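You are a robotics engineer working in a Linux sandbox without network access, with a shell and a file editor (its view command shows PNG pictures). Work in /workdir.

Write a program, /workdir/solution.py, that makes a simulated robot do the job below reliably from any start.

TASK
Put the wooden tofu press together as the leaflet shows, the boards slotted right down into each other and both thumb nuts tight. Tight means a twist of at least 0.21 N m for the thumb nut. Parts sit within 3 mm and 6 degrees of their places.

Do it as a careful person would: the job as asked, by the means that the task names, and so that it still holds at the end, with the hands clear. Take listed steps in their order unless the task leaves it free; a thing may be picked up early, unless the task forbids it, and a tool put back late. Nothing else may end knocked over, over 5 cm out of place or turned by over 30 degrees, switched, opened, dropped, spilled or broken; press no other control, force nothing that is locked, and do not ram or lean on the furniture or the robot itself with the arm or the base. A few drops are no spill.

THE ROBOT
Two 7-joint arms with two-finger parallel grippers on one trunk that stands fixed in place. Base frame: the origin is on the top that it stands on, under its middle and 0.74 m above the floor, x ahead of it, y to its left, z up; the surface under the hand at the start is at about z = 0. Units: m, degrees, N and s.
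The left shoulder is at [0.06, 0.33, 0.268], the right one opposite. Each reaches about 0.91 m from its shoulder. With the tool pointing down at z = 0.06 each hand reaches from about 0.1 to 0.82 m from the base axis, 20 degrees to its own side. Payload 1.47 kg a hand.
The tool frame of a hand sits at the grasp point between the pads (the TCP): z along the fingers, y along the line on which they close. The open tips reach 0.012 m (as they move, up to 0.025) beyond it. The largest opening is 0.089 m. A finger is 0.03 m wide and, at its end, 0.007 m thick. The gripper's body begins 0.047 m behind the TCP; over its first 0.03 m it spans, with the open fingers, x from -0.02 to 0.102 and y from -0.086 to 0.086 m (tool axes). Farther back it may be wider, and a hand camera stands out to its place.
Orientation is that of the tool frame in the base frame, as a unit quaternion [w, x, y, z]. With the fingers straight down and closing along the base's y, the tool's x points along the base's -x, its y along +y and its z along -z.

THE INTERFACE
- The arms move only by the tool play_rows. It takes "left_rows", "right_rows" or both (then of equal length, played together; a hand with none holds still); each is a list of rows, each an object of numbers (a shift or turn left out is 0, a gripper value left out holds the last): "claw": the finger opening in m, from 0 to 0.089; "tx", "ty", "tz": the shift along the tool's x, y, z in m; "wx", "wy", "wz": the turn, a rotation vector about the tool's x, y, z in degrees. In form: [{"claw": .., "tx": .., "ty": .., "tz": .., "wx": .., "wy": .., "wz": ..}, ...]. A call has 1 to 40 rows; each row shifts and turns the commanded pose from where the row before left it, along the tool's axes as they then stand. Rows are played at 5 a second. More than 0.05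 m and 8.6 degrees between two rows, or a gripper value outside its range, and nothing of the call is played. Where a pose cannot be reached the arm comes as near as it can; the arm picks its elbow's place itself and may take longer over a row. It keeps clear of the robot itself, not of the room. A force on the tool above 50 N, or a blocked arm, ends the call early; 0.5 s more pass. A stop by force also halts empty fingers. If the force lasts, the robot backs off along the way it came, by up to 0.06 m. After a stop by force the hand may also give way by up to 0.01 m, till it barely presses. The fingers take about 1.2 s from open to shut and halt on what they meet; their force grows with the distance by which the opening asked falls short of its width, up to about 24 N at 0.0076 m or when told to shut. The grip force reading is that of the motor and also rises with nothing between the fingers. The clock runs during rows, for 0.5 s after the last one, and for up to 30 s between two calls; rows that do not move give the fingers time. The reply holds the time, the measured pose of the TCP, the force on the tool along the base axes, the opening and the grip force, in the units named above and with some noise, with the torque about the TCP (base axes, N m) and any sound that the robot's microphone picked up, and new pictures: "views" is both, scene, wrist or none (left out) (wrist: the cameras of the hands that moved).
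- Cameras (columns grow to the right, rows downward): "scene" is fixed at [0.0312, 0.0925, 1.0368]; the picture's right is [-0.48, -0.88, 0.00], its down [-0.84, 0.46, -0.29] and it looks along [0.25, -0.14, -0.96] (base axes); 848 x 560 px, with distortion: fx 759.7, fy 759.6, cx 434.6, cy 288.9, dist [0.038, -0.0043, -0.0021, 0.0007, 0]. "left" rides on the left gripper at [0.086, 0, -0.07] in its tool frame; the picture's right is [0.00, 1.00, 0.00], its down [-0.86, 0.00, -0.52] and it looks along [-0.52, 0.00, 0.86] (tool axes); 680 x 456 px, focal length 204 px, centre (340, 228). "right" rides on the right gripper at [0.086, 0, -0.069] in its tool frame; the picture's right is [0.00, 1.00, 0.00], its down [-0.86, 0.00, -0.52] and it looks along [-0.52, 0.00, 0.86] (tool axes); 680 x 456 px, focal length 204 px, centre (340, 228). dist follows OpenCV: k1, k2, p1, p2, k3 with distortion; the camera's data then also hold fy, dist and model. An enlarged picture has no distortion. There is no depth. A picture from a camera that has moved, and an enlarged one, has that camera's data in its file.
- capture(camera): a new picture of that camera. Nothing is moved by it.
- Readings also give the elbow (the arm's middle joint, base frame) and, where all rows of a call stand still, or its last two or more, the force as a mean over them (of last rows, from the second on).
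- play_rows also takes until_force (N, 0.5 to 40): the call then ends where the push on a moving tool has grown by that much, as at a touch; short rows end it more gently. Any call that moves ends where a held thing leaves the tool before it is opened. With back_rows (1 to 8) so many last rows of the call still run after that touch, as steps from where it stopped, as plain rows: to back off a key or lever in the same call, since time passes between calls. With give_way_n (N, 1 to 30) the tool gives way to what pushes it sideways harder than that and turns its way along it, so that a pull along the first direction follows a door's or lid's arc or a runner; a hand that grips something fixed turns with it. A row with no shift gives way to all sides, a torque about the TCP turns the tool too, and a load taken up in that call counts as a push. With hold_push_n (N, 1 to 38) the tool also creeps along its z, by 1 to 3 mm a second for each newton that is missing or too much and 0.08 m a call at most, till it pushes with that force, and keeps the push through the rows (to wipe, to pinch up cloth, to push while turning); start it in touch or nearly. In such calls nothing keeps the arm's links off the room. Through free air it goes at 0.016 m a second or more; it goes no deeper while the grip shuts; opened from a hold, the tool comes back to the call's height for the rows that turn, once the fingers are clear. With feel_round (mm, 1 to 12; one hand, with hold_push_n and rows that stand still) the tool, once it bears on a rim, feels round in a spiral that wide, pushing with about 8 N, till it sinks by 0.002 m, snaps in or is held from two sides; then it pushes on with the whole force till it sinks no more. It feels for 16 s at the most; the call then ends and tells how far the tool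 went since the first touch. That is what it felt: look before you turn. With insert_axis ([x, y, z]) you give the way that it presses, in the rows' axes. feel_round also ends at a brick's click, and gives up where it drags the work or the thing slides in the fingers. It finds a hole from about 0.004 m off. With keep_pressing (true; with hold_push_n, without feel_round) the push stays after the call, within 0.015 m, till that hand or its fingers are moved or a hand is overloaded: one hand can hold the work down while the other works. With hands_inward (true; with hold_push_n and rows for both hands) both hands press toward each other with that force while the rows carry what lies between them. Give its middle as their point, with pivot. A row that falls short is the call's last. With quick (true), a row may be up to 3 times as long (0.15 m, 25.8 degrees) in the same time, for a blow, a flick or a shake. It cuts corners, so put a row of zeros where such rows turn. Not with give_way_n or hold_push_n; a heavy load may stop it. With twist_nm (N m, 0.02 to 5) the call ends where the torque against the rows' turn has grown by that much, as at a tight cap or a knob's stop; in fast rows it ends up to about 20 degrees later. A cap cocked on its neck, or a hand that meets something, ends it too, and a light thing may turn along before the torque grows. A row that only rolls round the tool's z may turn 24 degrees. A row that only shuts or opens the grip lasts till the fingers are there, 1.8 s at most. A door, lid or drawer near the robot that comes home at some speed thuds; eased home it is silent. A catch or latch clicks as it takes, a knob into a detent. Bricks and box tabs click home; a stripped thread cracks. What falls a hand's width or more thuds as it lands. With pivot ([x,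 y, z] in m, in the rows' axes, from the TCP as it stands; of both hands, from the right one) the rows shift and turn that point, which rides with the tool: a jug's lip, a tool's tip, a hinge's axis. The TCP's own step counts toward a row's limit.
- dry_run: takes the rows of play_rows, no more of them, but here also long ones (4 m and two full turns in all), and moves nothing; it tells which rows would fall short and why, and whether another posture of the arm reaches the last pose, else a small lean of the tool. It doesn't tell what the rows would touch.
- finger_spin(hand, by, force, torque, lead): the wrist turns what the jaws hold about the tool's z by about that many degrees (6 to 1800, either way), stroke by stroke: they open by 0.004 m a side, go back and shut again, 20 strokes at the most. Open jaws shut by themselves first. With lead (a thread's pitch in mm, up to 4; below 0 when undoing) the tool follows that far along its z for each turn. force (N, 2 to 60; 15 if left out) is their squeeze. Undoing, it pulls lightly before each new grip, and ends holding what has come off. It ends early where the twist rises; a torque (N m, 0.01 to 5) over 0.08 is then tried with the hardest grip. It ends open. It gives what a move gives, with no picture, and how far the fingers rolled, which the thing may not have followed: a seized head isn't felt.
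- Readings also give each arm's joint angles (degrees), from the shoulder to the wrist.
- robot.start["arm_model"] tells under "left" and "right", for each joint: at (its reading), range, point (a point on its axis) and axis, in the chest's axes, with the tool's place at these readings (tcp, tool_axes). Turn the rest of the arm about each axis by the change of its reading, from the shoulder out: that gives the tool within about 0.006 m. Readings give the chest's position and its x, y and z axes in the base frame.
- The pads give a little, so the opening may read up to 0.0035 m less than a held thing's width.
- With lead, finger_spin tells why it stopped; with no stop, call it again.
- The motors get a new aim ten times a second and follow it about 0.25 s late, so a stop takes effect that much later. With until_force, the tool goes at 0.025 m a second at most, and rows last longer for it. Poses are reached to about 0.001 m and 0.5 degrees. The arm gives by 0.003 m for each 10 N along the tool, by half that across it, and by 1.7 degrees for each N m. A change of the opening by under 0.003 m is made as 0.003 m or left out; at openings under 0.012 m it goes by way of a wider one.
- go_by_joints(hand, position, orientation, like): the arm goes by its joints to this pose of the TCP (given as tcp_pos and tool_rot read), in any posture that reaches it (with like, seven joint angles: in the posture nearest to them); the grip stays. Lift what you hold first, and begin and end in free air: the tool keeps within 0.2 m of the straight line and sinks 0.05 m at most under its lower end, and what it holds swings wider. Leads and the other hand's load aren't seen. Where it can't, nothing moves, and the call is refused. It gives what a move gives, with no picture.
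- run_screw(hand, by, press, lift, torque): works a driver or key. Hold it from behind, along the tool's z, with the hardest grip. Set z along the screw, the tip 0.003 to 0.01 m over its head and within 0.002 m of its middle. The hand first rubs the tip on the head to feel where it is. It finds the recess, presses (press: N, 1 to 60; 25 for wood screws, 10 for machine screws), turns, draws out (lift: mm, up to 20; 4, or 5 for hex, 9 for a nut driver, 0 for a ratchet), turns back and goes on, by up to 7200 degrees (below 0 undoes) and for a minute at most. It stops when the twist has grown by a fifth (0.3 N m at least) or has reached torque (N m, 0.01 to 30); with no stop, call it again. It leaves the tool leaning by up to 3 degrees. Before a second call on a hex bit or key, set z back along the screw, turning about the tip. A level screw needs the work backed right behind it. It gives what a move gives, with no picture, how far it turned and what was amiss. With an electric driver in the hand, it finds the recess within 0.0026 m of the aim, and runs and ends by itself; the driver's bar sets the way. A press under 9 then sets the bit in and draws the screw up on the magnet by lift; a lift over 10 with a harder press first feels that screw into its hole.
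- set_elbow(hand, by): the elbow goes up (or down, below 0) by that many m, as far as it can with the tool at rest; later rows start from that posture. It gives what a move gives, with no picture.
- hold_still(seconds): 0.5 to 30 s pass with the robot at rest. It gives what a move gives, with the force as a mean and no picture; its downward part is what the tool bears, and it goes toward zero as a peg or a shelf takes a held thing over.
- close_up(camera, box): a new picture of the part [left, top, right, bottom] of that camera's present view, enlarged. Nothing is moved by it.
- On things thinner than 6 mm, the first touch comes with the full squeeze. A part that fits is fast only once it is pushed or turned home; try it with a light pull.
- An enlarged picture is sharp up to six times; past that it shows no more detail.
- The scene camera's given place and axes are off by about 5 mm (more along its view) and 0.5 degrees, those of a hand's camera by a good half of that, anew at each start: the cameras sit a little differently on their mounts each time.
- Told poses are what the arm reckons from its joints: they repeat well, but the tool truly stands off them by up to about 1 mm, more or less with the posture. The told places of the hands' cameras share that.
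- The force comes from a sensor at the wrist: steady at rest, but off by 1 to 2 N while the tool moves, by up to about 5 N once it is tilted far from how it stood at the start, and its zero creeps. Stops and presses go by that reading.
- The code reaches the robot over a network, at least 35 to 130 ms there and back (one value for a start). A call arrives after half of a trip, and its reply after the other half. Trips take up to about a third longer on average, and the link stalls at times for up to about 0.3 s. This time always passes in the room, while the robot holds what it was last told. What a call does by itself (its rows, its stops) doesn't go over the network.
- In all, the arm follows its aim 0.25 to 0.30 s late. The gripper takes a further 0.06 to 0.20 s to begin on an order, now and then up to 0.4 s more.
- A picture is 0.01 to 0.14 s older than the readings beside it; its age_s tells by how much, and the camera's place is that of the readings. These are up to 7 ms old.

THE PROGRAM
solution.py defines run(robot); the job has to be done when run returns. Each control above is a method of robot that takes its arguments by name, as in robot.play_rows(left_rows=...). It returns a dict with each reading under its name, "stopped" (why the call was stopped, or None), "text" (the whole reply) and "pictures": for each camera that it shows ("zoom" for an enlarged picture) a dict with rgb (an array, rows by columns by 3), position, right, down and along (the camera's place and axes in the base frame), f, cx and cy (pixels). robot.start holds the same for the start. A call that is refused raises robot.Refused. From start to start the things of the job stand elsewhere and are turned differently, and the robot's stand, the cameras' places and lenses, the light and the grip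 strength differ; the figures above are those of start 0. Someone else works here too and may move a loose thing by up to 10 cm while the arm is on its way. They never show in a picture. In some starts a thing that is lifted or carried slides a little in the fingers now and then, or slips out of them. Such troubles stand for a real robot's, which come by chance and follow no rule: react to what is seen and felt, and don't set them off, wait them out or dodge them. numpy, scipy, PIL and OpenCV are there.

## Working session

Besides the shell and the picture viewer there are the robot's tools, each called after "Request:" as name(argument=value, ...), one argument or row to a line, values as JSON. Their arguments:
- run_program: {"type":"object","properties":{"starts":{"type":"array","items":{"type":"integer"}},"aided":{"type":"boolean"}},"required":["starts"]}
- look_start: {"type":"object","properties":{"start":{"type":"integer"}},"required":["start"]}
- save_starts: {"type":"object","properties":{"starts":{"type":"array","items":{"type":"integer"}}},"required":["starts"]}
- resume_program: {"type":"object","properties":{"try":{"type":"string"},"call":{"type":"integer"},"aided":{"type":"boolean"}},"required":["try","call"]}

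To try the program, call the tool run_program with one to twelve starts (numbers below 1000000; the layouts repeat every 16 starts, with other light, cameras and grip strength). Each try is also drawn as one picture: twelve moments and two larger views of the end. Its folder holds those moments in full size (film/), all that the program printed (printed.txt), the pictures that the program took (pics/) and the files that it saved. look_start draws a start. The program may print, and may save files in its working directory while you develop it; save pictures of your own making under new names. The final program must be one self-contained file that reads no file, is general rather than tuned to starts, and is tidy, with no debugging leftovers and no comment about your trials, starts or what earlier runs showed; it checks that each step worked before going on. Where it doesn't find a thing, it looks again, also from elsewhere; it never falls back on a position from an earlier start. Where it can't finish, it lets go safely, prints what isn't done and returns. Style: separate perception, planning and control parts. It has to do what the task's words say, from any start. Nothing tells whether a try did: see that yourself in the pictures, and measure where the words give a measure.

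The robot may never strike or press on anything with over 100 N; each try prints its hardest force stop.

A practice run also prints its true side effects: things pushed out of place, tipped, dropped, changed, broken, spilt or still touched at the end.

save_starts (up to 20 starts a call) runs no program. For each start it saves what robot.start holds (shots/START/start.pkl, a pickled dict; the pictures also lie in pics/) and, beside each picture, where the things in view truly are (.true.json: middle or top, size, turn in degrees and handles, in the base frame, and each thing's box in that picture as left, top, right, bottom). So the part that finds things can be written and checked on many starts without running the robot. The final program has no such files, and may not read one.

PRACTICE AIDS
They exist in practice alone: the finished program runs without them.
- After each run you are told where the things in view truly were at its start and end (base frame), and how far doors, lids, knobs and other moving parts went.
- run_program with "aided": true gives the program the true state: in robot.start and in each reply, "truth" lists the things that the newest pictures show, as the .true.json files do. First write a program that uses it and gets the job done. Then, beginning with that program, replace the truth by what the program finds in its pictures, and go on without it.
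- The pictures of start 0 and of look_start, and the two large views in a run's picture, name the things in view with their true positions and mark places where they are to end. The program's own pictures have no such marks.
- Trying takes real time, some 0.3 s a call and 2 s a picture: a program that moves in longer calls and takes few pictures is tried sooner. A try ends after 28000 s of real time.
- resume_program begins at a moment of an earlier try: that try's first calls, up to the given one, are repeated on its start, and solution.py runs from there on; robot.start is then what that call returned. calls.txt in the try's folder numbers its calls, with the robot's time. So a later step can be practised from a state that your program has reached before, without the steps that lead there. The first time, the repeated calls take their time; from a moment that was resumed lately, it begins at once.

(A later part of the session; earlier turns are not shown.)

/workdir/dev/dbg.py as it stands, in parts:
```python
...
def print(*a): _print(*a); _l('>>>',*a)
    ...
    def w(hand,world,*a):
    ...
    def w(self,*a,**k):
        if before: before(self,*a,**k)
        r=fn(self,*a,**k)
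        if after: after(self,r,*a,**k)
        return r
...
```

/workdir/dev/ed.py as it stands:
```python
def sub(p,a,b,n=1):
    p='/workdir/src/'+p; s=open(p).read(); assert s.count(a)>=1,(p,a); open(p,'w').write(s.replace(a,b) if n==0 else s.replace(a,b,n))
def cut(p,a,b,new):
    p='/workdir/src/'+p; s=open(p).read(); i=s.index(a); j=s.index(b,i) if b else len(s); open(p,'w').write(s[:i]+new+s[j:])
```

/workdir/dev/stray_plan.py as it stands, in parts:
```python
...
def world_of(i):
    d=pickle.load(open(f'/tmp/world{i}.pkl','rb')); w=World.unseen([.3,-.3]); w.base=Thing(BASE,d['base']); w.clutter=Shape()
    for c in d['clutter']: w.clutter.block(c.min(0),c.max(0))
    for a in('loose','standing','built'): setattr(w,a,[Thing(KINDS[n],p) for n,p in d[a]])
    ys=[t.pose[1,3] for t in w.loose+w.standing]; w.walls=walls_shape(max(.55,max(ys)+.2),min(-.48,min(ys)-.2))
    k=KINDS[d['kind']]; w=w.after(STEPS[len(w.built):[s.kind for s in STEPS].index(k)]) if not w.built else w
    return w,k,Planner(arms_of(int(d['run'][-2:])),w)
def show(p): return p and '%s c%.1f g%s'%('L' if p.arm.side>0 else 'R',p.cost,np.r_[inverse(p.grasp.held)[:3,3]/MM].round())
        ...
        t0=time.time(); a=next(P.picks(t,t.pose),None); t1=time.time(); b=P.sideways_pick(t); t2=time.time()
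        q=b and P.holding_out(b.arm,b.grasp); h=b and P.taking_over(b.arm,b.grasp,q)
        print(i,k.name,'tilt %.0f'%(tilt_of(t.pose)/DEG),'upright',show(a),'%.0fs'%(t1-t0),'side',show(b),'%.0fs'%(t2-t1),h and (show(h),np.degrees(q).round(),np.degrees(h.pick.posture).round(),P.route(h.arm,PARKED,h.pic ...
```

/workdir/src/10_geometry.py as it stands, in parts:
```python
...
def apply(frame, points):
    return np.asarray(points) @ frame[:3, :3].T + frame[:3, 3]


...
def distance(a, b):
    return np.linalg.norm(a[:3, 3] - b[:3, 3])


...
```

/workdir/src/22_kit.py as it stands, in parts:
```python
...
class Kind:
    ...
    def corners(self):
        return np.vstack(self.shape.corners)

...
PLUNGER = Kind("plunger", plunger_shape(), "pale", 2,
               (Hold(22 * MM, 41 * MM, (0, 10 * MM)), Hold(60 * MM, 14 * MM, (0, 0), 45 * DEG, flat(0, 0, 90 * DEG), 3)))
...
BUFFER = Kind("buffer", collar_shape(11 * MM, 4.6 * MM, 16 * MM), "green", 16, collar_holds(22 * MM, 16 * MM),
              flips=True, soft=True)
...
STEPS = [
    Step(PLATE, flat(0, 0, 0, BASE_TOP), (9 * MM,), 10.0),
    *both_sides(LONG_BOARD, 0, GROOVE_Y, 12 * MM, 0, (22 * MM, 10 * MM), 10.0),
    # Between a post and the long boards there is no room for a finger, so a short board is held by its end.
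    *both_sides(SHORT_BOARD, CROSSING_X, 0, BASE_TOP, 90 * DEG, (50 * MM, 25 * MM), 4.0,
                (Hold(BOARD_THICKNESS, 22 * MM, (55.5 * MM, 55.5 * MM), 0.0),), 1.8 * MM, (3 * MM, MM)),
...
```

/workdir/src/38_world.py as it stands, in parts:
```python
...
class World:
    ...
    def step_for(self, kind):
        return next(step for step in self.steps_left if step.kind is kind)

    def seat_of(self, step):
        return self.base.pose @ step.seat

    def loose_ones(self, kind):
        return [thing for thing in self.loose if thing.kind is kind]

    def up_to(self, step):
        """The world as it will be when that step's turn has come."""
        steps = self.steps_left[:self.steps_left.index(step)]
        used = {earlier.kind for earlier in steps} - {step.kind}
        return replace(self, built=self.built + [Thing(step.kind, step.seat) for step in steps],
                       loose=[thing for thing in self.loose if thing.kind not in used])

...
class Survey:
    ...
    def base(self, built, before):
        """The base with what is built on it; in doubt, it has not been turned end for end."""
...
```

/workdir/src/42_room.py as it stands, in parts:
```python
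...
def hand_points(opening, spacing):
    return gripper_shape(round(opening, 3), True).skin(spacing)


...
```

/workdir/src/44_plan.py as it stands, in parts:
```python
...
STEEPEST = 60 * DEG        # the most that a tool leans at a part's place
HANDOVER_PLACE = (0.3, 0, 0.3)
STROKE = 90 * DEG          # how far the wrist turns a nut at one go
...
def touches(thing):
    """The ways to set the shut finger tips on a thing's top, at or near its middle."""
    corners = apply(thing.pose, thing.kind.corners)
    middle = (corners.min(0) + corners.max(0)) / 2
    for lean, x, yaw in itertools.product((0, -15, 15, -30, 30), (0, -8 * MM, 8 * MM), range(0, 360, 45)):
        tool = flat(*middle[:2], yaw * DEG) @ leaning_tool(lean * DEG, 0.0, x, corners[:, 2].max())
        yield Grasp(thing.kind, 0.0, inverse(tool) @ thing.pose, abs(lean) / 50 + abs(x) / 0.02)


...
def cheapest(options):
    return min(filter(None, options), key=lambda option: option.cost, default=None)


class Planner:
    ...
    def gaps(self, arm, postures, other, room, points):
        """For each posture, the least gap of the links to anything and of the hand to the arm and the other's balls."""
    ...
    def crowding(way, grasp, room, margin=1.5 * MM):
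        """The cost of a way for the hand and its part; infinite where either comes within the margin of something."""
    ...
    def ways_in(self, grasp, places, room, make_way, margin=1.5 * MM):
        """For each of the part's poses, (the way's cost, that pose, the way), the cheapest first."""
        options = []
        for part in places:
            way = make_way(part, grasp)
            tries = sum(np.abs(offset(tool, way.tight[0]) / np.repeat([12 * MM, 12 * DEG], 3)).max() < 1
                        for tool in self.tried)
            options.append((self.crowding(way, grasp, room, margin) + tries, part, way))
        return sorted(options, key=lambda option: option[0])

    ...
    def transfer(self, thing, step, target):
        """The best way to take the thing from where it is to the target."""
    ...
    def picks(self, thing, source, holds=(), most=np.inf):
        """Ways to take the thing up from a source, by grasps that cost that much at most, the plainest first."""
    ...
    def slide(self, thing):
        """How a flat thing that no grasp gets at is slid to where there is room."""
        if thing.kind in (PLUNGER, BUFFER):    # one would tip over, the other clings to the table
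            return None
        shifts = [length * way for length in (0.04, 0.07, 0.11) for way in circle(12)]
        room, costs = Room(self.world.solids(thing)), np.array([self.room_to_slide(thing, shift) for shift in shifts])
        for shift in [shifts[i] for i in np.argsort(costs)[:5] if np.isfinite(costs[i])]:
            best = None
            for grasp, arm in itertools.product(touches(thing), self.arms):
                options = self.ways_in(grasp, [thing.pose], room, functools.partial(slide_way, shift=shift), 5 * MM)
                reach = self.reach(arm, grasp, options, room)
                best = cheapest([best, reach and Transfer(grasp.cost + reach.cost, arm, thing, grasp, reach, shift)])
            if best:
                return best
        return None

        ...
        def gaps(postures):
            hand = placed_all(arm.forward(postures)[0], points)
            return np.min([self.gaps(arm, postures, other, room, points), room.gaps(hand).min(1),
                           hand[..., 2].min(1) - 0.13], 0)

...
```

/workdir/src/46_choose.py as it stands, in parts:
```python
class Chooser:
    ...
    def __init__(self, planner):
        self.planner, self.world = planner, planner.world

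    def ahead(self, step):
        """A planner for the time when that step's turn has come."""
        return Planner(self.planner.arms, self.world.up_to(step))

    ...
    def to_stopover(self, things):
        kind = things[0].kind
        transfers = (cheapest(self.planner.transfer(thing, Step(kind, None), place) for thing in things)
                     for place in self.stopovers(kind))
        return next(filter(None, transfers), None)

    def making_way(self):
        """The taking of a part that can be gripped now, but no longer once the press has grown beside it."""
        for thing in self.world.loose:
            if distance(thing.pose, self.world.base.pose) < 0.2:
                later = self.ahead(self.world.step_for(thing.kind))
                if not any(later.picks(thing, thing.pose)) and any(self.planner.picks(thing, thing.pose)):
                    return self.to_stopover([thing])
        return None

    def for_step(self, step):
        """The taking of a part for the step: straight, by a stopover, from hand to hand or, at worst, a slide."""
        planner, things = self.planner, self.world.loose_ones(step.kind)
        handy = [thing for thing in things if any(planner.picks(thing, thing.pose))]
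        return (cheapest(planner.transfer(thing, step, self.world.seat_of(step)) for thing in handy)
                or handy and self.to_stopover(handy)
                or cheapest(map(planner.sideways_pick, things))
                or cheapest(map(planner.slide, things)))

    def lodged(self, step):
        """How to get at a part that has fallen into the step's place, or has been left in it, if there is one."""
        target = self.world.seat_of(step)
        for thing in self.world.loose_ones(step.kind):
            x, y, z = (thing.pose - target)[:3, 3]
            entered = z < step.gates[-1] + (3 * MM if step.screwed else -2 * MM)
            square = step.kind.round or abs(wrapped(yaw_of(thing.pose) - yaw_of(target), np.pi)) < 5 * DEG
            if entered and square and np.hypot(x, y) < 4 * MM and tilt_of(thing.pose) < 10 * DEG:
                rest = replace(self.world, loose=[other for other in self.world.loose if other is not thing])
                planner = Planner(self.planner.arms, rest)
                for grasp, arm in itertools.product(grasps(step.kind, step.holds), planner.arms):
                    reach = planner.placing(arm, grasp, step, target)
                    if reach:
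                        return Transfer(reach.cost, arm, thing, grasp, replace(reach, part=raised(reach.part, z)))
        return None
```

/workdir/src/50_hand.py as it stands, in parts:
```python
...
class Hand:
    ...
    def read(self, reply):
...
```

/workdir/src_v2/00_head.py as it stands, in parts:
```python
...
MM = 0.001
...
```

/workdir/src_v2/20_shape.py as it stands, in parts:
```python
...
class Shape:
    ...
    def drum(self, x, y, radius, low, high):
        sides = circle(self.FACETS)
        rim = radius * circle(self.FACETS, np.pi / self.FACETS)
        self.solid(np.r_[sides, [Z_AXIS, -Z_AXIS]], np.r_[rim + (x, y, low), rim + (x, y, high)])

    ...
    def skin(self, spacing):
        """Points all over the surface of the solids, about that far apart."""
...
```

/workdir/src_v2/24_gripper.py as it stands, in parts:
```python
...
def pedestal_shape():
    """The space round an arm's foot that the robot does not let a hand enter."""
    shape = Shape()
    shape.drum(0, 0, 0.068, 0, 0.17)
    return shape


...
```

```bash
cd /workdir; python3 - <<'E'
exec(open('/workdir/dev/ed.py').read())
sub('24_gripper.py','shape.drum(0, 0, 0.068, 0, 0.17)','shape.drum(0, 0, 0.062, 0, 0.17)')
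sub('44_plan.py','''            options.append((self.crowding(way, grasp, room, margin) + tries, part, way))''','''            cost = self.crowding(way, grasp, room, margin) + tries
            if np.isfinite(cost):
                gap = self.pedestals.gaps(apply(way.tight[0], hand_points(grasp.opening, 8 * MM))).min()
                cost += DARING * (gap < 12 * MM)
            options.append((cost, part, way))''')
sub('44_plan.py','HANDOVER_PLACE =','DARING = 4.0               # the cost of coming so near an arm\'s foot that the robot may not go along\nHANDOVER_PLACE =')
sub('44_plan.py','''    corners = apply(thing.pose, thing.kind.corners)
    middle = (corners.min(0) + corners.max(0)) / 2
''','''    middle, skin = apply(thing.pose, thing.kind.middle), apply(thing.pose, thing.kind.shape.skin(5 * MM))
    top = skin[np.linalg.norm((skin - middle)[:, :2], axis=1) < 10 * MM, 2].max()
''')
sub('44_plan.py','x, corners[:, 2].max())','x, top)')
sub('44_plan.py','''        if thing.kind in (PLUNGER, BUFFER):    # one would tip over, the other clings to the table
''','''        if thing.kind.soft or apply(thing.pose, thing.kind.corners)[:, 2].max() > 0.04:    # it would cling, or tip
''')
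cut('46_choose.py','    def making_way','    def lodged','''    def making_way(self):
        """The taking of a part that can be gripped now, but hardly once the press has grown beside it."""
        for thing in self.world.loose:
            if thing not in self.considered and distance(thing.pose, self.world.base.pose) < 0.2:
                self.considered.add(thing)
                later, now = (len(list(itertools.islice(planner.picks(thing, thing.pose), 10)))
                              for planner in (self.ahead(self.world.step_for(thing.kind)), self.planner))
                if 2 * later < now:
                    return self.to_stopover([thing])
        return None

    def for_step(self, step):
        """The taking of a part for the step: straight, by a stopover, from hand to hand, or after a slide."""
        planner, things = self.planner, self.world.loose_ones(step.kind)
        handy = [thing for thing in things if any(planner.picks(thing, thing.pose))]
        best = (cheapest(planner.transfer(thing, step, self.world.seat_of(step)) for thing in handy)
                or handy and self.to_stopover(handy) or cheapest(map(planner.sideways_pick, things)))
        return best if best and best.pick.cost < DARING else cheapest(map(planner.slide, things)) or best

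''')
sub('46_choose.py','''planner, planner.world
''','''planner, planner.world
        self.considered = set()
''')
s=open('dev/stray_plan.py').read()
s=s.replace("        h=b and","        if not a and not b: print('slide',show(P.slide(t)),'%.0fs'%(time.time()-t2))\n        h=b and").replace("        q=b and P.hold","        if not a and not b: print('slide',show(P.slide(t)),'%.0fs'%(time.time()-t2))\n        q=b and P.hold").replace("w.after(STEPS[len(w.built):[s.kind for s in STEPS].index(k)])","w.up_to(w.step_for(k))")
open('dev/stray_plan.py','w').write(s)
E
export OMP_NUM_THREADS=1; python3 dev/plan_test.py 9 14 > /tmp/a.txt 2>&1 & (python3 dev/plan_test.py 15 10; python3 dev/stray_plan.py 2 8) > /tmp/b.txt 2>&1; wait; cat /tmp/a.txt /tmp/b.txt
```

```text
9 drain R c1.3/0.6 r11 37s | short R c3.6/0.0 r11 1s | ASIDE [ 0.11 -0.44]->[ 0.4 -0.3] thumb R c1.0/0.8 r11 12s | thumb R c0.3/0.0 r11 17s | SLIDE thumb [0.   0.07 0.  ] c6.1 total 143s
14 drain R c1.0/0.6 r11 17s | short R c3.3/0.0 r11 1s | ASIDE [ 0.09 -0.25]->[0.35 0.18] thumb R c1.9/0.8 r11 12s total 67s
15 short R c3.4/0.0 r11 1s | ASIDE [ 0.12 -0.46]->[ 0.2  -0.03] thumb R c0.7/0.6 r11 4s total 55s
10 SLIDE drain [0.07 0.   0.  ] c1.4 | short L c3.5/0.0 r11 1s total 192s
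slide L c0.7 g[ 7.  1. 42.] 3s
2 drain plate tilt 12 upright None 1s side None 0s None
8 short board tilt 17 upright R c1.7 g[-42.   0.  52.] 1s side None 0s None
slide None 0s
8 short board tilt 71 upright None 0s side None 0s None
```

```bash
cd /workdir; ls; wc -l src/*; cat src/00_head.py src/10_geometry.py src/20_shape.py src/21_room.py
```

```text
dev
mont.py
pics
runs
shots
solution.py
src
src_v1
src_v2
start0
    21 src/00_head.py
    98 src/10_geometry.py
   156 src/20_shape.py
    26 src/21_room.py
   223 src/22_kit.py
   110 src/24_gripper.py
    76 src/30_view.py
   127 src/32_fit.py
   132 src/34_find.py
   127 src/36_stray.py
   205 src/38_world.py
    87 src/40_arm.py
    14 src/42_room.py
   374 src/44_plan.py
    58 src/46_choose.py
   194 src/50_hand.py
    63 src/52_crew.py
   324 src/54_handle.py
   102 src/60_job.py
  2517 total
"""Put the wooden tofu press together as its leaflet shows.

The file has five parts: geometry, the shapes of the kit and of the robot,
perception, planning, and control; the job that uses them comes last.
Lengths are in metres and angles in radians unless a name says otherwise.
"""
import copy
import functools
import itertools
from collections import Counter
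from dataclasses import dataclass, field, replace

import cv2
import numpy as np
from scipy import ndimage
from scipy.sparse.csgraph import dijkstra
from scipy.spatial import ConvexHull
from scipy.spatial.transform import Rotation

MM = 0.001
DEG = np.pi / 180
# =============================================================================
# Geometry: a pose is a 4 x 4 matrix
# =============================================================================


def pose(xyz=(0, 0, 0), turn=(0, 0, 0)):
    """The pose with that origin and that rotation vector or rotation matrix."""
    turn = np.asarray(turn, float)
    result = np.eye(4)
    result[:3, :3] = turn if turn.ndim == 2 else cv2.Rodrigues(turn)[0]
    result[:3, 3] = xyz
    return result


def squared_up(matrix):
    """The rotation matrix nearest to a rounded one."""
    return Rotation.from_matrix(matrix).as_matrix()


def flat(x, y, yaw, z=0.0):
    """An upright pose, turned by yaw about the vertical."""
    return pose((x, y, z), (0, 0, yaw))


def inverse(frame):
    back = frame[:3, :3].T
    return pose(-back @ frame[:3, 3], back)


def apply(frame, points):
    return np.asarray(points) @ frame[:3, :3].T + frame[:3, 3]


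def placed_all(frames, points):
    """The points as they lie in each of the frames."""
    frames = np.asarray(frames)
    return points @ frames[:, :3, :3].mT + frames[:, None, :3, 3]


def shifted(frame, by):
    return pose(by) @ frame


def raised(frame, by):
    return shifted(frame, (0, 0, by))


def yaw_of(frame):
    return np.arctan2(frame[1, 0], frame[0, 0])


def tilt_of(frame):
    return np.arccos(np.clip(frame[2, 2], -1, 1))


def turn_of(frame):
    return Rotation.from_matrix(frame[:3, :3]).as_rotvec()


def offset(start, end):
    """Shift and rotation vector from one pose to another, in the first one's axes."""
    step = inverse(start) @ end
    return np.r_[step[:3, 3], turn_of(step)]


def between(start, end, share):
    """The pose that lies that share of the way from one pose to another."""
    step = share * offset(start, end)
    return start @ pose(step[:3], step[3:])


def distance(a, b):
    return np.linalg.norm(a[:3, 3] - b[:3, 3])


def unit(vectors):
    vectors = np.asarray(vectors, float)
    return vectors / np.maximum(np.linalg.norm(vectors, axis=-1, keepdims=True), 1e-12)


def wrapped(angle, period=2 * np.pi):
    return (angle + period / 2) % period - period / 2


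def circle(count, phase=0.0):
    """Unit vectors spread evenly round the z axis."""
    angles = phase + np.arange(count) * 2 * np.pi / count
    return np.c_[np.cos(angles), np.sin(angles), np.zeros(count)]


X_AXIS, Y_AXIS, Z_AXIS = np.eye(3)
SPHERE = unit([way for way in itertools.product((-1, 0, 1), repeat=3) if any(way)])
DOWN = pose(turn=np.diag([-1.0, 1.0, -1.0]))    # a tool that points straight down


def ways_round(place, count):
    """The poses that look the same for a thing with that many ways round."""
    return [place @ flat(0, 0, k * 2 * np.pi / count) for k in range(count)]
# =============================================================================
# Shapes of the kit and of the robot
# =============================================================================


class Shape:
    """A rigid thing as convex solids, which hide and collide, and as edges, which are seen.

    An edge is kept as samples: a point on the axis of its rounding, its direction, the normals
    of the two faces that meet there, the rounding's radius, and a flag for a drum's flank.
    """

    FACETS = 12

    def __init__(self, spacing=2.5 * MM):
        self.spacing = spacing
        self.planes = np.zeros((0, self.FACETS + 2, 4))
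        self.corners = []
        self.samples = np.zeros((0, 14))

    @classmethod
    def joined(cls, things):
        """One shape out of (shape, pose) pairs."""
        whole = cls()
        for shape, place in things:
            for planes, corners in zip(shape.planes, shape.corners):
                whole.solid(planes[:, :3] @ place[:3, :3].T, apply(place, corners))
            directions = [shape.samples[:, i:i + 3] @ place[:3, :3].T for i in (3, 6, 9)]
            samples = np.hstack([apply(place, shape.samples[:, :3]), *directions, shape.samples[:, 12:]])
            whole.samples = np.r_[whole.samples, samples]
        return whole

    def solid(self, normals, corners):
        normals, corners = np.asarray(normals, float), np.asarray(corners, float)
        planes = np.c_[normals, (corners @ normals.T).max(0)]
        self.planes = np.r_[self.planes, np.resize(planes, (1, self.FACETS + 2, 4))]
        self.corners.append(corners)

    def block(self, low, high, frame=np.eye(4)):
        corners = apply(frame, list(itertools.product(*zip(low, high))))
        self.solid(np.r_[frame[:3, :3].T, -frame[:3, :3].T], corners)

    def drum(self, x, y, radius, low, high):
        sides = circle(self.FACETS)
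        rim = radius * circle(self.FACETS, np.pi / self.FACETS)
        self.solid(np.r_[sides, [Z_AXIS, -Z_AXIS]], np.r_[rim + (x, y, low), rim + (x, y, high)])

    def wedge(self, outline, low, high):
        """The convex hull of an outline in y and z, drawn out along x."""
        hull = np.asarray(outline, float)[ConvexHull(outline).vertices]
        sides = unit(np.roll(hull, -1, 0) - hull)
        normals = np.c_[np.zeros(len(hull)), sides[:, 1], -sides[:, 0]]
        self.solid(np.r_[normals, [X_AXIS, -X_AXIS]], [(x, *corner) for x in (low, high) for corner in hull])

    def _add(self, points, tangents, first, second, rounding=0.0, flank=0.0):
        columns = [np.broadcast_to(part, points.shape) for part in (points, tangents, first, second)]
        extra = np.tile((rounding, flank), (len(points), 1))
        self.samples = np.r_[self.samples, np.hstack(columns + [extra])]

    def _along(self, start, end):
        start, end = np.asarray(start, float), np.asarray(end, float)
        count = max(2, round(np.linalg.norm(end - start) / self.spacing))
        return start + np.outer(np.arange(1, count + 1) / (count + 1), end - start), unit(end - start)

    def edge(self, start, end, first, second, rounding=0.0):
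        points, tangent = self._along(start, end)
        self._add(points - rounding * np.add(first, second), tangent, first, second, rounding)

    def flanks(self, x, y, radius, low, high):
        """The two outlines of an upright drum."""
        points, tangent = self._along((x, y, low), (x, y, high))
        for side in (-1, 1):
            self._add(points, tangent, X_AXIS, X_AXIS, radius, side)

    def ring(self, x, y, z, radius, count, facing=Z_AXIS):
        spokes = circle(count)
        self._add(radius * spokes + (x, y, z), np.cross(Z_AXIS, spokes), facing, facing)

    def turned_edges(self, x, y, profile, lobes=0, lobe_depth=0.0):
        """The rims and flanks of a turned thing; its profile of (radius, z) runs anticlockwise."""
        profile = np.asarray(profile, float)
        faces = unit(np.diff(profile, axis=0))[:, ::-1] * (1, -1)
        for (radius, z), below, above in zip(profile[1:], faces, faces[1:]):
            spokes = circle(max(12, round(2 * np.pi * radius / self.spacing)))
            wave = lobes * np.arctan2(spokes[:, 1:2], spokes[:, :1])
            scale = 1 - lobe_depth / 2 * (1 + np.cos(wave))
            outward = unit(scale * spokes - lobes * lobe_depth / 2 * np.sin(wave) * np.cross(Z_AXIS, spokes))
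            self._add(radius * scale * spokes + (x, y, z), np.cross(Z_AXIS, outward),
                      *(face[0] * outward + face[1] * Z_AXIS for face in (below, above)))
        for start, end in zip(profile, profile[1:]):
            if start[0] == end[0] and start[1] < end[1] and not lobes:
                self.flanks(x, y, start[0], start[1], end[1])

    def marking(self, outline, z):
        """The outline of a recess in a top face."""
        for start, end in zip(outline, np.roll(outline, -1, 0)):
            self.edge((*start, z), (*end, z), Z_AXIS, Z_AXIS)

    def prism_edges(self, outline, low, high, axes=(0, 1, 2), rounding=0.0, ends=(-1, 1), walls=True):
        """The edges of an outline (anticlockwise, along axes[:2]) drawn out along axes[2]."""
        basis = np.eye(3)[list(axes)]
        corners = np.asarray(outline, float) @ basis[:2]
        sides = unit(np.roll(outline, -1, 0) - np.asarray(outline))
        normals = sides[:, ::-1] * (1, -1) @ basis[:2]
        for i, corner in enumerate(corners):
            following = corners[(i + 1) % len(corners)]
            for end in ends:
                level = basis[2] * (high if end > 0 else low)
                self.edge(corner + level, following + level, normals[i], end * basis[2], rounding)
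            if walls:
                convex = sides[i - 1, 0] * sides[i, 1] > sides[i - 1, 1] * sides[i, 0]
                self.edge(corner + basis[2] * low, corner + basis[2] * high, normals[i - 1], normals[i],
                          rounding if convex else 0.0)

    def edges_from(self, eye):
        """Points and directions of the edges that face an eye, given in the shape's frame."""
        axis, tangent, first, second = (self.samples[:, i:i + 3] for i in (0, 3, 6, 9))
        rounding, flank = self.samples[:, 12:13], self.samples[:, 13:]
        sight = unit(eye - axis)
        shown = np.c_[(first * sight).sum(1), (second * sight).sum(1)] > 0.02
        crease = unit(first + second)
        across = unit(np.cross(tangent, sight))
        across *= np.where(flank != 0, flank, np.sign((across * crease).sum(1, keepdims=True)))
        outward = np.where(shown.all(1, keepdims=True) & (flank == 0), crease, across)
        keep = shown.any(1) | (flank[:, 0] != 0)
        return (axis + rounding * outward)[keep], tangent[keep]

    def hides(self, eye, points, grow):
        """Which points lie behind the solids, grown by that much, as seen from the eye."""
        if not len(self.planes):
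            return np.zeros(len(points), bool)
        normals, reach = self.planes[..., :3], self.planes[..., 3] + grow
        rate = np.einsum("kpi,ni->nkp", normals, points - eye)
        rate = np.where(np.abs(rate) < 1e-12, 1e-12, rate)
        meets = (reach - normals @ eye) / rate
        enters = np.where(rate < 0, meets, 0.0).max(2)
        leaves = np.where(rate > 0, meets, 1.0).min(2)
        return (enters < leaves).any(1)

    @functools.cache
    def skin(self, spacing):
        """Points all over the surface of the solids, about that far apart."""
        points = []
        for corners in self.corners:
            for triangle in corners[ConvexHull(corners).simplices]:
                count = int(np.ptp(triangle, axis=0).max() / spacing * 1.5) + 1
                shares = np.mgrid[:count + 1, :count + 1].reshape(2, -1).T / count
                shares = shares[shares.sum(1) < 1 + 1e-9]
                points.append(triangle[0] + shares @ (triangle[1:] - triangle[0]))
        points = np.vstack(points)
        points = points[np.unique(np.rint(points / spacing), axis=0, return_index=True)[1]]
        return np.vstack([points, *self.corners])


def rectangle(length, width, x=0.0, y=0.0):
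    return np.array([(-1, -1), (1, -1), (1, 1), (-1, 1)]) * (length / 2, width / 2) + (x, y)
FAR = 0.05    # gaps are not told apart beyond this


class Room:
    """Convex solids in the base frame, to be kept clear of."""

    def __init__(self, things):
        self.solids = []
        for shape, place in things:
            for planes, corners in zip(shape.planes, shape.corners):
                normals, corners = planes[:, :3] @ place[:3, :3].T, apply(place, corners)
                self.solids.append((normals, planes[:, 3] + normals @ place[:3, 3], corners.min(0), corners.max(0)))

    def gaps(self, points, radii=0.0, far=FAR):
        """The gap between each ball and the nearest solid."""
        centres = points.reshape(-1, 3)
        reach = far + np.max(radii)
        gaps = np.full(len(centres), reach)
        least, most = centres.min(0) - reach, centres.max(0) + reach
        for normals, offsets, low, high in self.solids:
            if (low < most).all() and (high > least).all():
                near = ((centres > low - reach) & (centres < high + reach)).all(1)
                gaps[near] = np.minimum(gaps[near], (centres[near] @ normals.T - offsets).max(1))
        return np.minimum(gaps.reshape(points.shape[:-1]) - radii, far)
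```

```bash
cd /workdir; cat src/22_kit.py src/24_gripper.py src/30_view.py
```

```text
BASE_TOP = 22 * MM
POST_X = 88 * MM
POST_SHOULDER = 94.5 * MM
POST_TOP = 134.5 * MM
GROOVE_Y = 34 * MM       # where the long boards stand, and so where the short ones are slotted
CROSSING_X = 54 * MM     # where the short boards stand, and so where the long ones are slotted
BOARD_THICKNESS = 8 * MM
RACK_FLOOR = 10 * MM
RACK_Y = 21 * MM


def slab_shape(length, width, height, rounding):
    shape = Shape()
    shape.block((-length / 2, -width / 2, 0), (length / 2, width / 2, height))
    shape.prism_edges(rectangle(length, width), 0, height, rounding=rounding)
    return shape


def base_shape():
    shape = slab_shape(220 * MM, 116 * MM, BASE_TOP, 0.2 * MM)
    for side in (-1, 1):
        shape.marking(rectangle(145.4 * MM, 9.3 * MM, y=side * GROOVE_Y), BASE_TOP)
        shape.drum(side * 30 * MM, 0, 4 * MM, BASE_TOP, 30 * MM)
        shape.ring(side * 30 * MM, 0, 30.7 * MM, 3 * MM, 12)
        x = side * POST_X
        shape.drum(x, 0, 7.4 * MM, BASE_TOP, POST_SHOULDER)
        shape.drum(x, 0, 4 * MM, POST_SHOULDER, POST_TOP - 0.5 * MM)
        shape.turned_edges(x, 0, [(7.4 * MM, BASE_TOP), (7.4 * MM, POST_SHOULDER), (4 * MM, POST_SHOULDER)])
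        shape.turned_edges(x, 0, [(3.95 * MM, POST_SHOULDER), (3.95 * MM, POST_TOP - MM), (3 * MM, POST_TOP),
                                  (0, POST_TOP)])
    return shape


def plate_shape():
    shape = slab_shape(97 * MM, 57 * MM, 12 * MM, 0.5 * MM)
    for side in (-1, 1):
        shape.ring(side * 30 * MM, 0, 12 * MM, 4.6 * MM, 16)
    return shape


def board_shape(length, height, slot_x, slots_up):
    end, inner, outer = length / 2, slot_x - 4.4 * MM, slot_x + 4.4 * MM
    floor, half, flare = height - 25.3 * MM, BOARD_THICKNESS / 2, 2 * MM
    right = [(end, 0), (end, height), (outer + flare, height), (outer, height - flare), (outer, floor),
             (inner, floor), (inner, height - flare), (inner - flare, height)]
    outline = np.array(right + [(-x, z) for x, z in reversed(right)])
    shape = Shape()
    shape.prism_edges(outline if slots_up else (outline * (1, -1) + (0, height))[::-1], -half, half,
                      axes=(0, 2, 1), rounding=0.2 * MM)
    low, high = (0, floor) if slots_up else (height - floor, height)
    shape.block((-end, -half, low), (end, half, high))
    for start, stop in ((-end, -outer - MM), (MM - inner, inner - MM), (outer + MM, end)):
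        shape.block((start, -half, 0), (stop, half, height))
    return shape


def rack_shape(board_length):
    shape = slab_shape(board_length + 22 * MM, 80 * MM, RACK_FLOOR, 1.5 * MM)
    corner = np.array([board_length / 2 + 5 * MM, 9 * MM, 5 * MM])
    for side in (-1, 1):
        shape.block(-corner, corner, pose((0, side * RACK_Y, RACK_FLOOR + 5 * MM)))
    return shape


def plunger_shape():
    shape = slab_shape(98 * MM, 57.7 * MM, 9.4 * MM, 0.5 * MM)
    shape.block((-30 * MM, -11 * MM, 9.4 * MM), (30 * MM, 11 * MM, 57.2 * MM))
    shape.prism_edges(rectangle(59.8 * MM, 22 * MM), 9.4 * MM, 57.2 * MM, rounding=0.7 * MM, ends=(1,))
    return shape


def bar_shape():
    shape = slab_shape(208 * MM, 28 * MM, 14 * MM, 0.7 * MM)
    for side in (-1, 1):
        shape.ring(side * POST_X, 0, 14 * MM, 4.6 * MM, 16)
    return shape


def collar_shape(radius, bore, height, lobes=0, lobe_depth=0.0):
    """A chamfered drum with a hole: a buffer or, with lobes, a thumb nut."""
    shape = Shape(1.2 * MM)
    shape.drum(0, 0, radius * (1 - lobe_depth), 0, height - MM)
    shape.turned_edges(0, 0, [(bore, 0), (radius - MM, 0), (radius, MM), (radius, height - MM),
                              (radius - MM, height), (bore + MM, height), (bore, height - MM), (bore, 0)],
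                       lobes, lobe_depth)
    return shape


def leaflet_shape():
    """A card that leans back on a stand; its face looks along -y."""
    shape = Shape(8 * MM)
    half, foot, top, height = 0.211, -0.097, 0.055, 0.267
    shape.wedge([(foot, 0), (-foot, 0), (-foot, height), (top, height)], -half, half)
    card = np.array([(-half, foot, 0), (half, foot, 0), (half, top, height), (-half, top, height)])
    facing = unit((0, -height, top - foot))
    for start, end in zip(card, np.roll(card, -1, 0)):
        shape.edge(start, end, facing, facing)
    return shape


@dataclass(frozen=True, eq=False)
class Hold:
    """How a resting part is gripped from above, across the y of a frame at the middle of its foot."""
    width: float
    tip_level: float                # how high above the foot the finger tips end
    span: tuple = (0, 0)            # from and to how far off the middle
    lean: float = 30 * DEG          # how far the hand may lean along x
    rest: np.ndarray = field(default_factory=pose)    # the part's pose in that frame
    cost: float = 0.0


def side_holds(thickness, height, span):
    """The holds on a slab that lies on one of its long sides."""
    rest = pose((0, height / 2, thickness / 2), (90 * DEG, 0, 0))
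    return tuple(Hold(height, 2 * MM, span, 10 * DEG, way @ rest) for way in ways_round(pose(), 2))


def board_holds(height, span, length):
    """A firm hold on a board, and a slight one for when something lies against it."""
    return (Hold(BOARD_THICKNESS, height - 25 * MM, (0, span)),
            Hold(BOARD_THICKNESS, height - 13 * MM, (0, length / 2), 40 * DEG, cost=3))


def collar_holds(width, height):
    """The holds on a round part that stands or that lies on its side."""
    rest = pose((-height / 2, 0, width / 2), (0, 90 * DEG, 0))
    return (Hold(width, 3 * MM, lean=40 * DEG),
            *(Hold(width, width / 2 - 8 * MM, (0, 0), 50 * DEG, way @ rest, 3) for way in ways_round(pose(), 2)))


@dataclass(frozen=True, eq=False)
class Kind:
    """A sort of thing. Its frame is at the middle of its foot."""
    name: str
    shape: Shape
    colour: str
    turns: int = 2             # how many ways round it is the same
    holds: tuple = ()
    side_holds: tuple = ()     # on its top and foot; from these, the other hand has to take it over
    flips: bool = False        # it is the same upside down
    soft: bool = False

    @property
    def corners(self):
        return np.vstack(self.shape.corners)

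    @property
    def middle(self):
        return Z_AXIS * self.corners[:, 2].max() / 2

    @property
    def round(self):
        return self.turns > 2

    @property
    def footprint(self):
        """Length, width and the y of the middle of what it is first known by: its slab, or a card's foot."""
        length, width, _ = np.ptp(self.shape.corners[0], axis=0)
        return (length, 0.012, 0.006 - width / 2) if self.turns == 1 else (length, width, 0.0)

    @property
    def slab(self):
        return 0.0 if self.turns == 1 else self.shape.corners[0][:, 2].max()

    def right_way_up(self, place):
        return place @ pose(2 * self.middle, (np.pi, 0, 0)) if self.flips and place[2, 2] < 0 else place

    def carrying(self, things):
        """This thing with others on it, given as (kind, pose) pairs in its frame."""
        shapes = [(self.shape, np.eye(4))] + [(kind.shape, place) for kind, place in things]
        return replace(self, shape=Shape.joined(shapes))


BASE = Kind("base", base_shape(), "dark")
PLATE = Kind("drain plate", plate_shape(), "white", 2, (Hold(57 * MM, 2.5 * MM, (0, 30 * MM)),), flips=True)
LONG_BOARD = Kind("long board", board_shape(144 * MM, 60 * MM, CROSSING_X, True), "pale", 2,
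                  board_holds(60 * MM, 25 * MM, 144 * MM), side_holds(BOARD_THICKNESS, 60 * MM, (20 * MM, 35 * MM)))
SHORT_BOARD = Kind("short board", board_shape(104 * MM, 50 * MM, GROOVE_Y, False), "orange", 2,
                   board_holds(50 * MM, 40 * MM, 104 * MM), side_holds(BOARD_THICKNESS, 50 * MM, (10 * MM, 35 * MM)))
PLUNGER = Kind("plunger", plunger_shape(), "pale", 2,
               (Hold(22 * MM, 41 * MM, (0, 10 * MM)), Hold(60 * MM, 14 * MM, (0, 0), 45 * DEG, flat(0, 0, 90 * DEG), 3)))
BAR = Kind("press bar", bar_shape(), "dark", 2, (Hold(28 * MM, 2.5 * MM, (0, 30 * MM)),),
           side_holds(28 * MM, 14 * MM, (30 * MM, 50 * MM)), flips=True)
BUFFER = Kind("buffer", collar_shape(11 * MM, 4.6 * MM, 16 * MM), "green", 16, collar_holds(22 * MM, 16 * MM),
              flips=True, soft=True)
NUT = Kind("thumb nut", collar_shape(16 * MM, 4.35 * MM, 18 * MM, 8, 0.065), "black", 8, collar_holds(31 * MM, 18 * MM),
           flips=True)
LEAFLET = Kind("leaflet", leaflet_shape(), "white", 1)
RACKS = {LONG_BOARD: Kind("long rack", rack_shape(144 * MM), "orange"),
         SHORT_BOARD: Kind("short rack", rack_shape(104 * MM), "orange")}
RACK_SLOTS = [pose((0, side * RACK_Y, RACK_FLOOR)) for side in (-1, 1)]
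SLOT_LEANS = [pose((0, side * 2 * MM, MM), (side * 18 * DEG, 0, 0)) for side in (-1, 1)]    # a knocked board's poses


@dataclass(frozen=True, eq=False)
class Step:
    """Setting a part down: on its seat in the base's frame or, out of the leaflet's steps, on the table."""
    kind: Kind
    seat: np.ndarray
    gates: tuple = (0.0,)      # the heights above the seat at which it enters something, the highest first
    push: float = 5.0          # newtons
    holds: tuple = ()          # a narrower choice than the part's own, where the seat asks for that
    entry: float = None        # it may be let go this far into its last gate, and is not drawn out again from there
    play: tuple = (0.7 * MM, 0.7 * MM)    # how far apart the tries lie, along its x and y
    screwed: bool = False


def both_sides(kind, x, y, z, yaw, *rest, **named):
    return [Step(kind, flat(side * x, side * y, yaw, z), *rest, **named) for side in (-1, 1)]


STEPS = [
    Step(PLATE, flat(0, 0, 0, BASE_TOP), (9 * MM,), 10.0),
    *both_sides(LONG_BOARD, 0, GROOVE_Y, 12 * MM, 0, (22 * MM, 10 * MM), 10.0),
    # Between a post and the long boards there is no room for a finger, so a short board is held by its end.
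    *both_sides(SHORT_BOARD, CROSSING_X, 0, BASE_TOP, 90 * DEG, (50 * MM, 25 * MM), 4.0,
                (Hold(BOARD_THICKNESS, 22 * MM, (55.5 * MM, 55.5 * MM), 0.0),), 1.8 * MM, (3 * MM, MM)),
    Step(PLUNGER, flat(0, 0, 0, 34 * MM), (38 * MM,), 8.0),
    Step(BAR, flat(0, 0, 0, POST_SHOULDER), (POST_TOP - POST_SHOULDER,), 10.0),
    *both_sides(BUFFER, POST_X, 0, POST_SHOULDER + 14 * MM, 0, (26 * MM,), 6.0),
    *both_sides(NUT, POST_X, 0, POST_SHOULDER + 30 * MM, 0, (10 * MM,), 4.0, (replace(NUT.holds[0], lean=0.0),),
                1 * MM, screwed=True),
]
FULL_OPENING = 0.089
FINGER_HALF_WIDTH = 0.015


def tip_reach(opening):
    """How far the finger tips reach beyond the tool's origin; they swing on 55 mm links."""
    return np.sqrt(0.055 ** 2 - (opening / 2 - 0.009) ** 2) - 0.030


@functools.cache
def gripper_shape(opening, with_camera=False):
    """The gripper in the tool's frame."""
    shape = Shape()
    shape.wedge([(k * y, z) for k in (-1, 1) for y, z in ((0.045, -0.047), (0.056, -0.07), (0.056, -0.15))],
                -0.022, 0.025)
    shape.wedge([(k * y, z) for k in (-1, 1) for y, z in ((0.02, -0.066), (0.04, -0.09), (0.04, -0.16))],
                -0.038, 0.038)
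    shape.block((-0.057, -0.016, -0.125), (-0.03, 0.016, -0.081))
    shape.block((-0.013, -0.066, -0.178), (0.013, 0.066, -0.15))
    if with_camera:
        mount = pose((0.086, 0, -0.0695), (0, -31 * DEG, 0))
        shape.block((-0.013, -0.013, -0.028), (0.013, 0.013, -0.001), mount)
        shape.block((-0.09, -0.006, -0.028), (-0.013, 0.006, -0.012), mount)
    pad, tip = opening / 2, tip_reach(opening)
    pivot, joint = np.array([0.035, -0.091]), np.array([pad + 0.026, tip - 0.061])
    along = unit(joint - pivot)
    out = along[::-1] * (1, -1)
    finger = np.array([(pad, tip), (pad + 0.0075, tip), (pad + 0.013, tip - 0.008), (pad, tip - 0.04),
                       (pad + 0.02, tip - 0.043)])
    links = np.array([(pad + 0.012, tip - 0.012), (pad + 0.002, tip - 0.04), (0.012, -0.07), pivot,
                      joint + 0.008 * along, pivot + 0.054 * along + 0.023 * out, pivot + 0.03 * out])
    for side in (-1, 1):
        shape.wedge(finger * (side, 1), -FINGER_HALF_WIDTH, FINGER_HALF_WIDTH)
        shape.wedge(links * (side, 1), -0.0125, 0.0125)
    return shape


def open_fingers_shape():
    """The edges of the open fingers that stand out in the hand's own camera."""
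    shape, facing = Shape(0.7 * MM), (0.7, 0, -0.7)
    lines = np.array([((-11, 44.45, 10.59), (11, 44.45, 10.59)), ((-14.51, 44.45, 7), (-14.51, 44.45, -22)),
                      ((15, 52.08, 8), (15, 52.08, -6)), ((12, 55.27, -4), (12, 55.27, -20)),
                      ((15, 46.8, 10.52), (15, 50.8, 10.52))]) * MM
    for side in (-1, 1):
        for start, end in lines * (1, side, 1):
            shape.edge(start, end, facing, facing)
    return shape


def link_balls():
    """Balls (x, y, z, radius) round the right arm in its zero posture, from its shoulder, and their links."""
    tubes = [
        (0, (0, 0, -290, 66), (0, 0, -290, 66)),
        (0, (0, 0, -230, 50), (0, 0, -120, 50)),
        (1, (0, 0, -90, 50), (0, 0, 0, 54)),
        (2, (0, 40, 0, 52), (0, 72, 0, 54)),
        (2, (0, 72, 30, 50), (0, 72, 105, 54)),
        (2, (0, 35, 105, 52), (0, 0, 105, 54)),
        (3, (0, 0, 140, 48), (0, 10, 230, 48)),
        (3, (25, 30, 270, 52), (52, 30, 293, 52)),
        (4, (52, 0, 293, 50), (52, -55, 293, 52)),
        (4, (25, -70, 335, 40), (-25, -60, 390, 48)),
        (4, (-25, -25, 385, 46), (-25, 0, 385, 48)),
        (5, (-25, 0, 420, 43), (-25, 0, 490, 43)),
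        (5, (-25, -15, 520, 42), (-25, -62, 580, 38)),
        (5, (-25, -64, 610, 38), (-25, -62, 638, 39)),
        (6, (-25, -30, 635, 42), (-25, 8, 635, 42)),
        (6, (-52, 0, 655, 43), (-101, 0, 635, 43)),
        (6, (-101, 0, 660, 42), (-101, 0, 720, 42)),
    ]
    balls, links = [], []
    for link, start, end in tubes:
        count = int(np.ceil(np.linalg.norm(np.subtract(end, start)) / 30)) + 1
        balls += list(np.linspace(start, end, count) * MM)
        links += [link] * count
    return np.array(balls), np.array(links)


LINK_BALLS, BALL_LINKS = link_balls()
HAND_BALLS = np.array([(0, 0, -110, 75), (0, -40, -40, 60), (0, 40, -40, 60), (80, 0, -90, 45)]) * MM


def mast_shape():
    """The robot's camera mast, which stands at the origin and leans back."""
    shape = Shape()
    shape.drum(0, 0, 0.053, 0, 0.06)
    shape.drum(0, 0, 0.042, 0.06, 0.09)
    shape.block((-0.11, -0.028, 0.09), (0.075, 0.028, 0.115))
    shape.block((-0.022, -0.02, 0), (0.022, 0.02, 1.0), pose((0, 0, 0.1), (0, -15 * DEG, 0)))
    return shape


def pedestal_shape():
    """The space round an arm's foot that the robot does not let a hand enter."""
    shape = Shape()
    shape.drum(0, 0, 0.062, 0, 0.17)
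    return shape


def walls_shape(left, right):
    """The space round the work place in which walls may stand."""
    shape = Shape()
    shape.block((-1, left, -1), (1.5, left + 1, 2))
    shape.block((-1, right - 1, -1), (1.5, right, 2))
    shape.block((0.66, -2, -1), (1.5, 2, 2))
    shape.block((-1.5, -2, -1), (-0.35, 2, 2))
    return shape


MAST = mast_shape()
# =============================================================================
# Perception
# =============================================================================


def told_frame(picture):
    axes = np.array([picture["right"], picture["down"], picture["along"]]).T
    return pose(picture["position"], squared_up(axes))


class View:
    """A picture and the place of its camera (x right, y down, z along the view)."""

    def __init__(self, picture, frame):
        self.frame = frame
        self.focal = float(picture["f"])
        self.centre = np.array([picture["cx"], picture["cy"]]) - 0.5
        self.rgb = cv2.GaussianBlur(np.asarray(picture["rgb"], np.float32), (0, 0), 0.7)
        self.size = np.array(self.rgb.shape[1::-1])
        self.covered = np.zeros(self.rgb.shape[:2], np.uint8)
        self.colours = {}    # see colours_of

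    @property
    def eye(self):
        return self.frame[:3, 3]

    def small(self):
        """The picture at half its size."""
        return cv2.resize(self.rgb, self.size // 2, interpolation=cv2.INTER_AREA)

    @property
    def logs(self):
        """The logarithms of the three colours."""
        return np.log(self.small + 10).transpose(2, 0, 1)

    def project(self, points):
        local = apply(inverse(self.frame), points)
        return self.centre + self.focal * local[..., :2] / np.maximum(local[..., 2:], 1e-6)

    def on_level(self, pixels, height=0.0):
        """Where the lines of sight through these pixels meet a level plane."""
        rays = (np.asarray(pixels, float) - self.centre) / self.focal @ self.frame[:3, :2].T + self.frame[:3, 2]
        return self.eye + rays * (height - self.eye[2]) / np.minimum(rays[..., 2:], -1e-6)

    def without(self, things=(), balls=(), grow=2 * MM):
        """This view less the pixels that these (shape, pose) pairs and balls take up, grown by that much."""
        view = copy.copy(self)
        view.covered = self.covered.copy()
        hulls = [(apply(place, corners)[:, None] + grow * SPHERE).reshape(-1, 3)
                 for shape, place in things for corners in shape.corners]
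        for points in hulls + [centre + (radius + grow) * SPHERE for *centre, radius in balls]:
            points = points[apply(inverse(self.frame), points)[:, 2] > 5 * MM]
            if len(points) > 2:
                pixels = np.clip(np.rint(self.project(points)), -20000, 20000).astype(np.int32)
                cv2.fillConvexPoly(view.covered, cv2.convexHull(pixels), 1)
        return view

    def shows(self, pixels, border=3):
        inside = ((pixels >= border) & (pixels <= self.size - 1 - border)).all(-1)
        columns, rows = np.moveaxis(np.rint(np.where(inside[..., None], pixels, 0)).astype(int), -1, 0)
        return inside & (self.covered[rows, columns] == 0)

    def sample(self, image, pixels):
        """What an image of this view, of any size, holds at these pixels."""
        pixels = np.float32((pixels + 0.5) * (image.shape[1] / self.size[0]) - 0.5)
        return cv2.remap(image, pixels[..., 0], pixels[..., 1], cv2.INTER_LINEAR, borderMode=cv2.BORDER_REPLICATE)

    def contrast_across(self, pixels, normals, reach):
        """Colour steps, relative to the brightness, at whole pixels along each normal."""
        steps = np.arange(-reach - 1, reach + 2)
        lines = pixels[:, None] + steps[:, None] * normals[:, None]
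        aside = normals[:, None, ::-1] * (1, -1)
        colours = sum(self.sample(self.rgb, lines + k * aside) for k in (-1.5, 0, 1.5)) / 3
        rise = np.linalg.norm(colours[:, 2:] - colours[:, :-2], axis=2)
        return rise, rise / (colours[:, 1:-1].mean(2) + 40)
```

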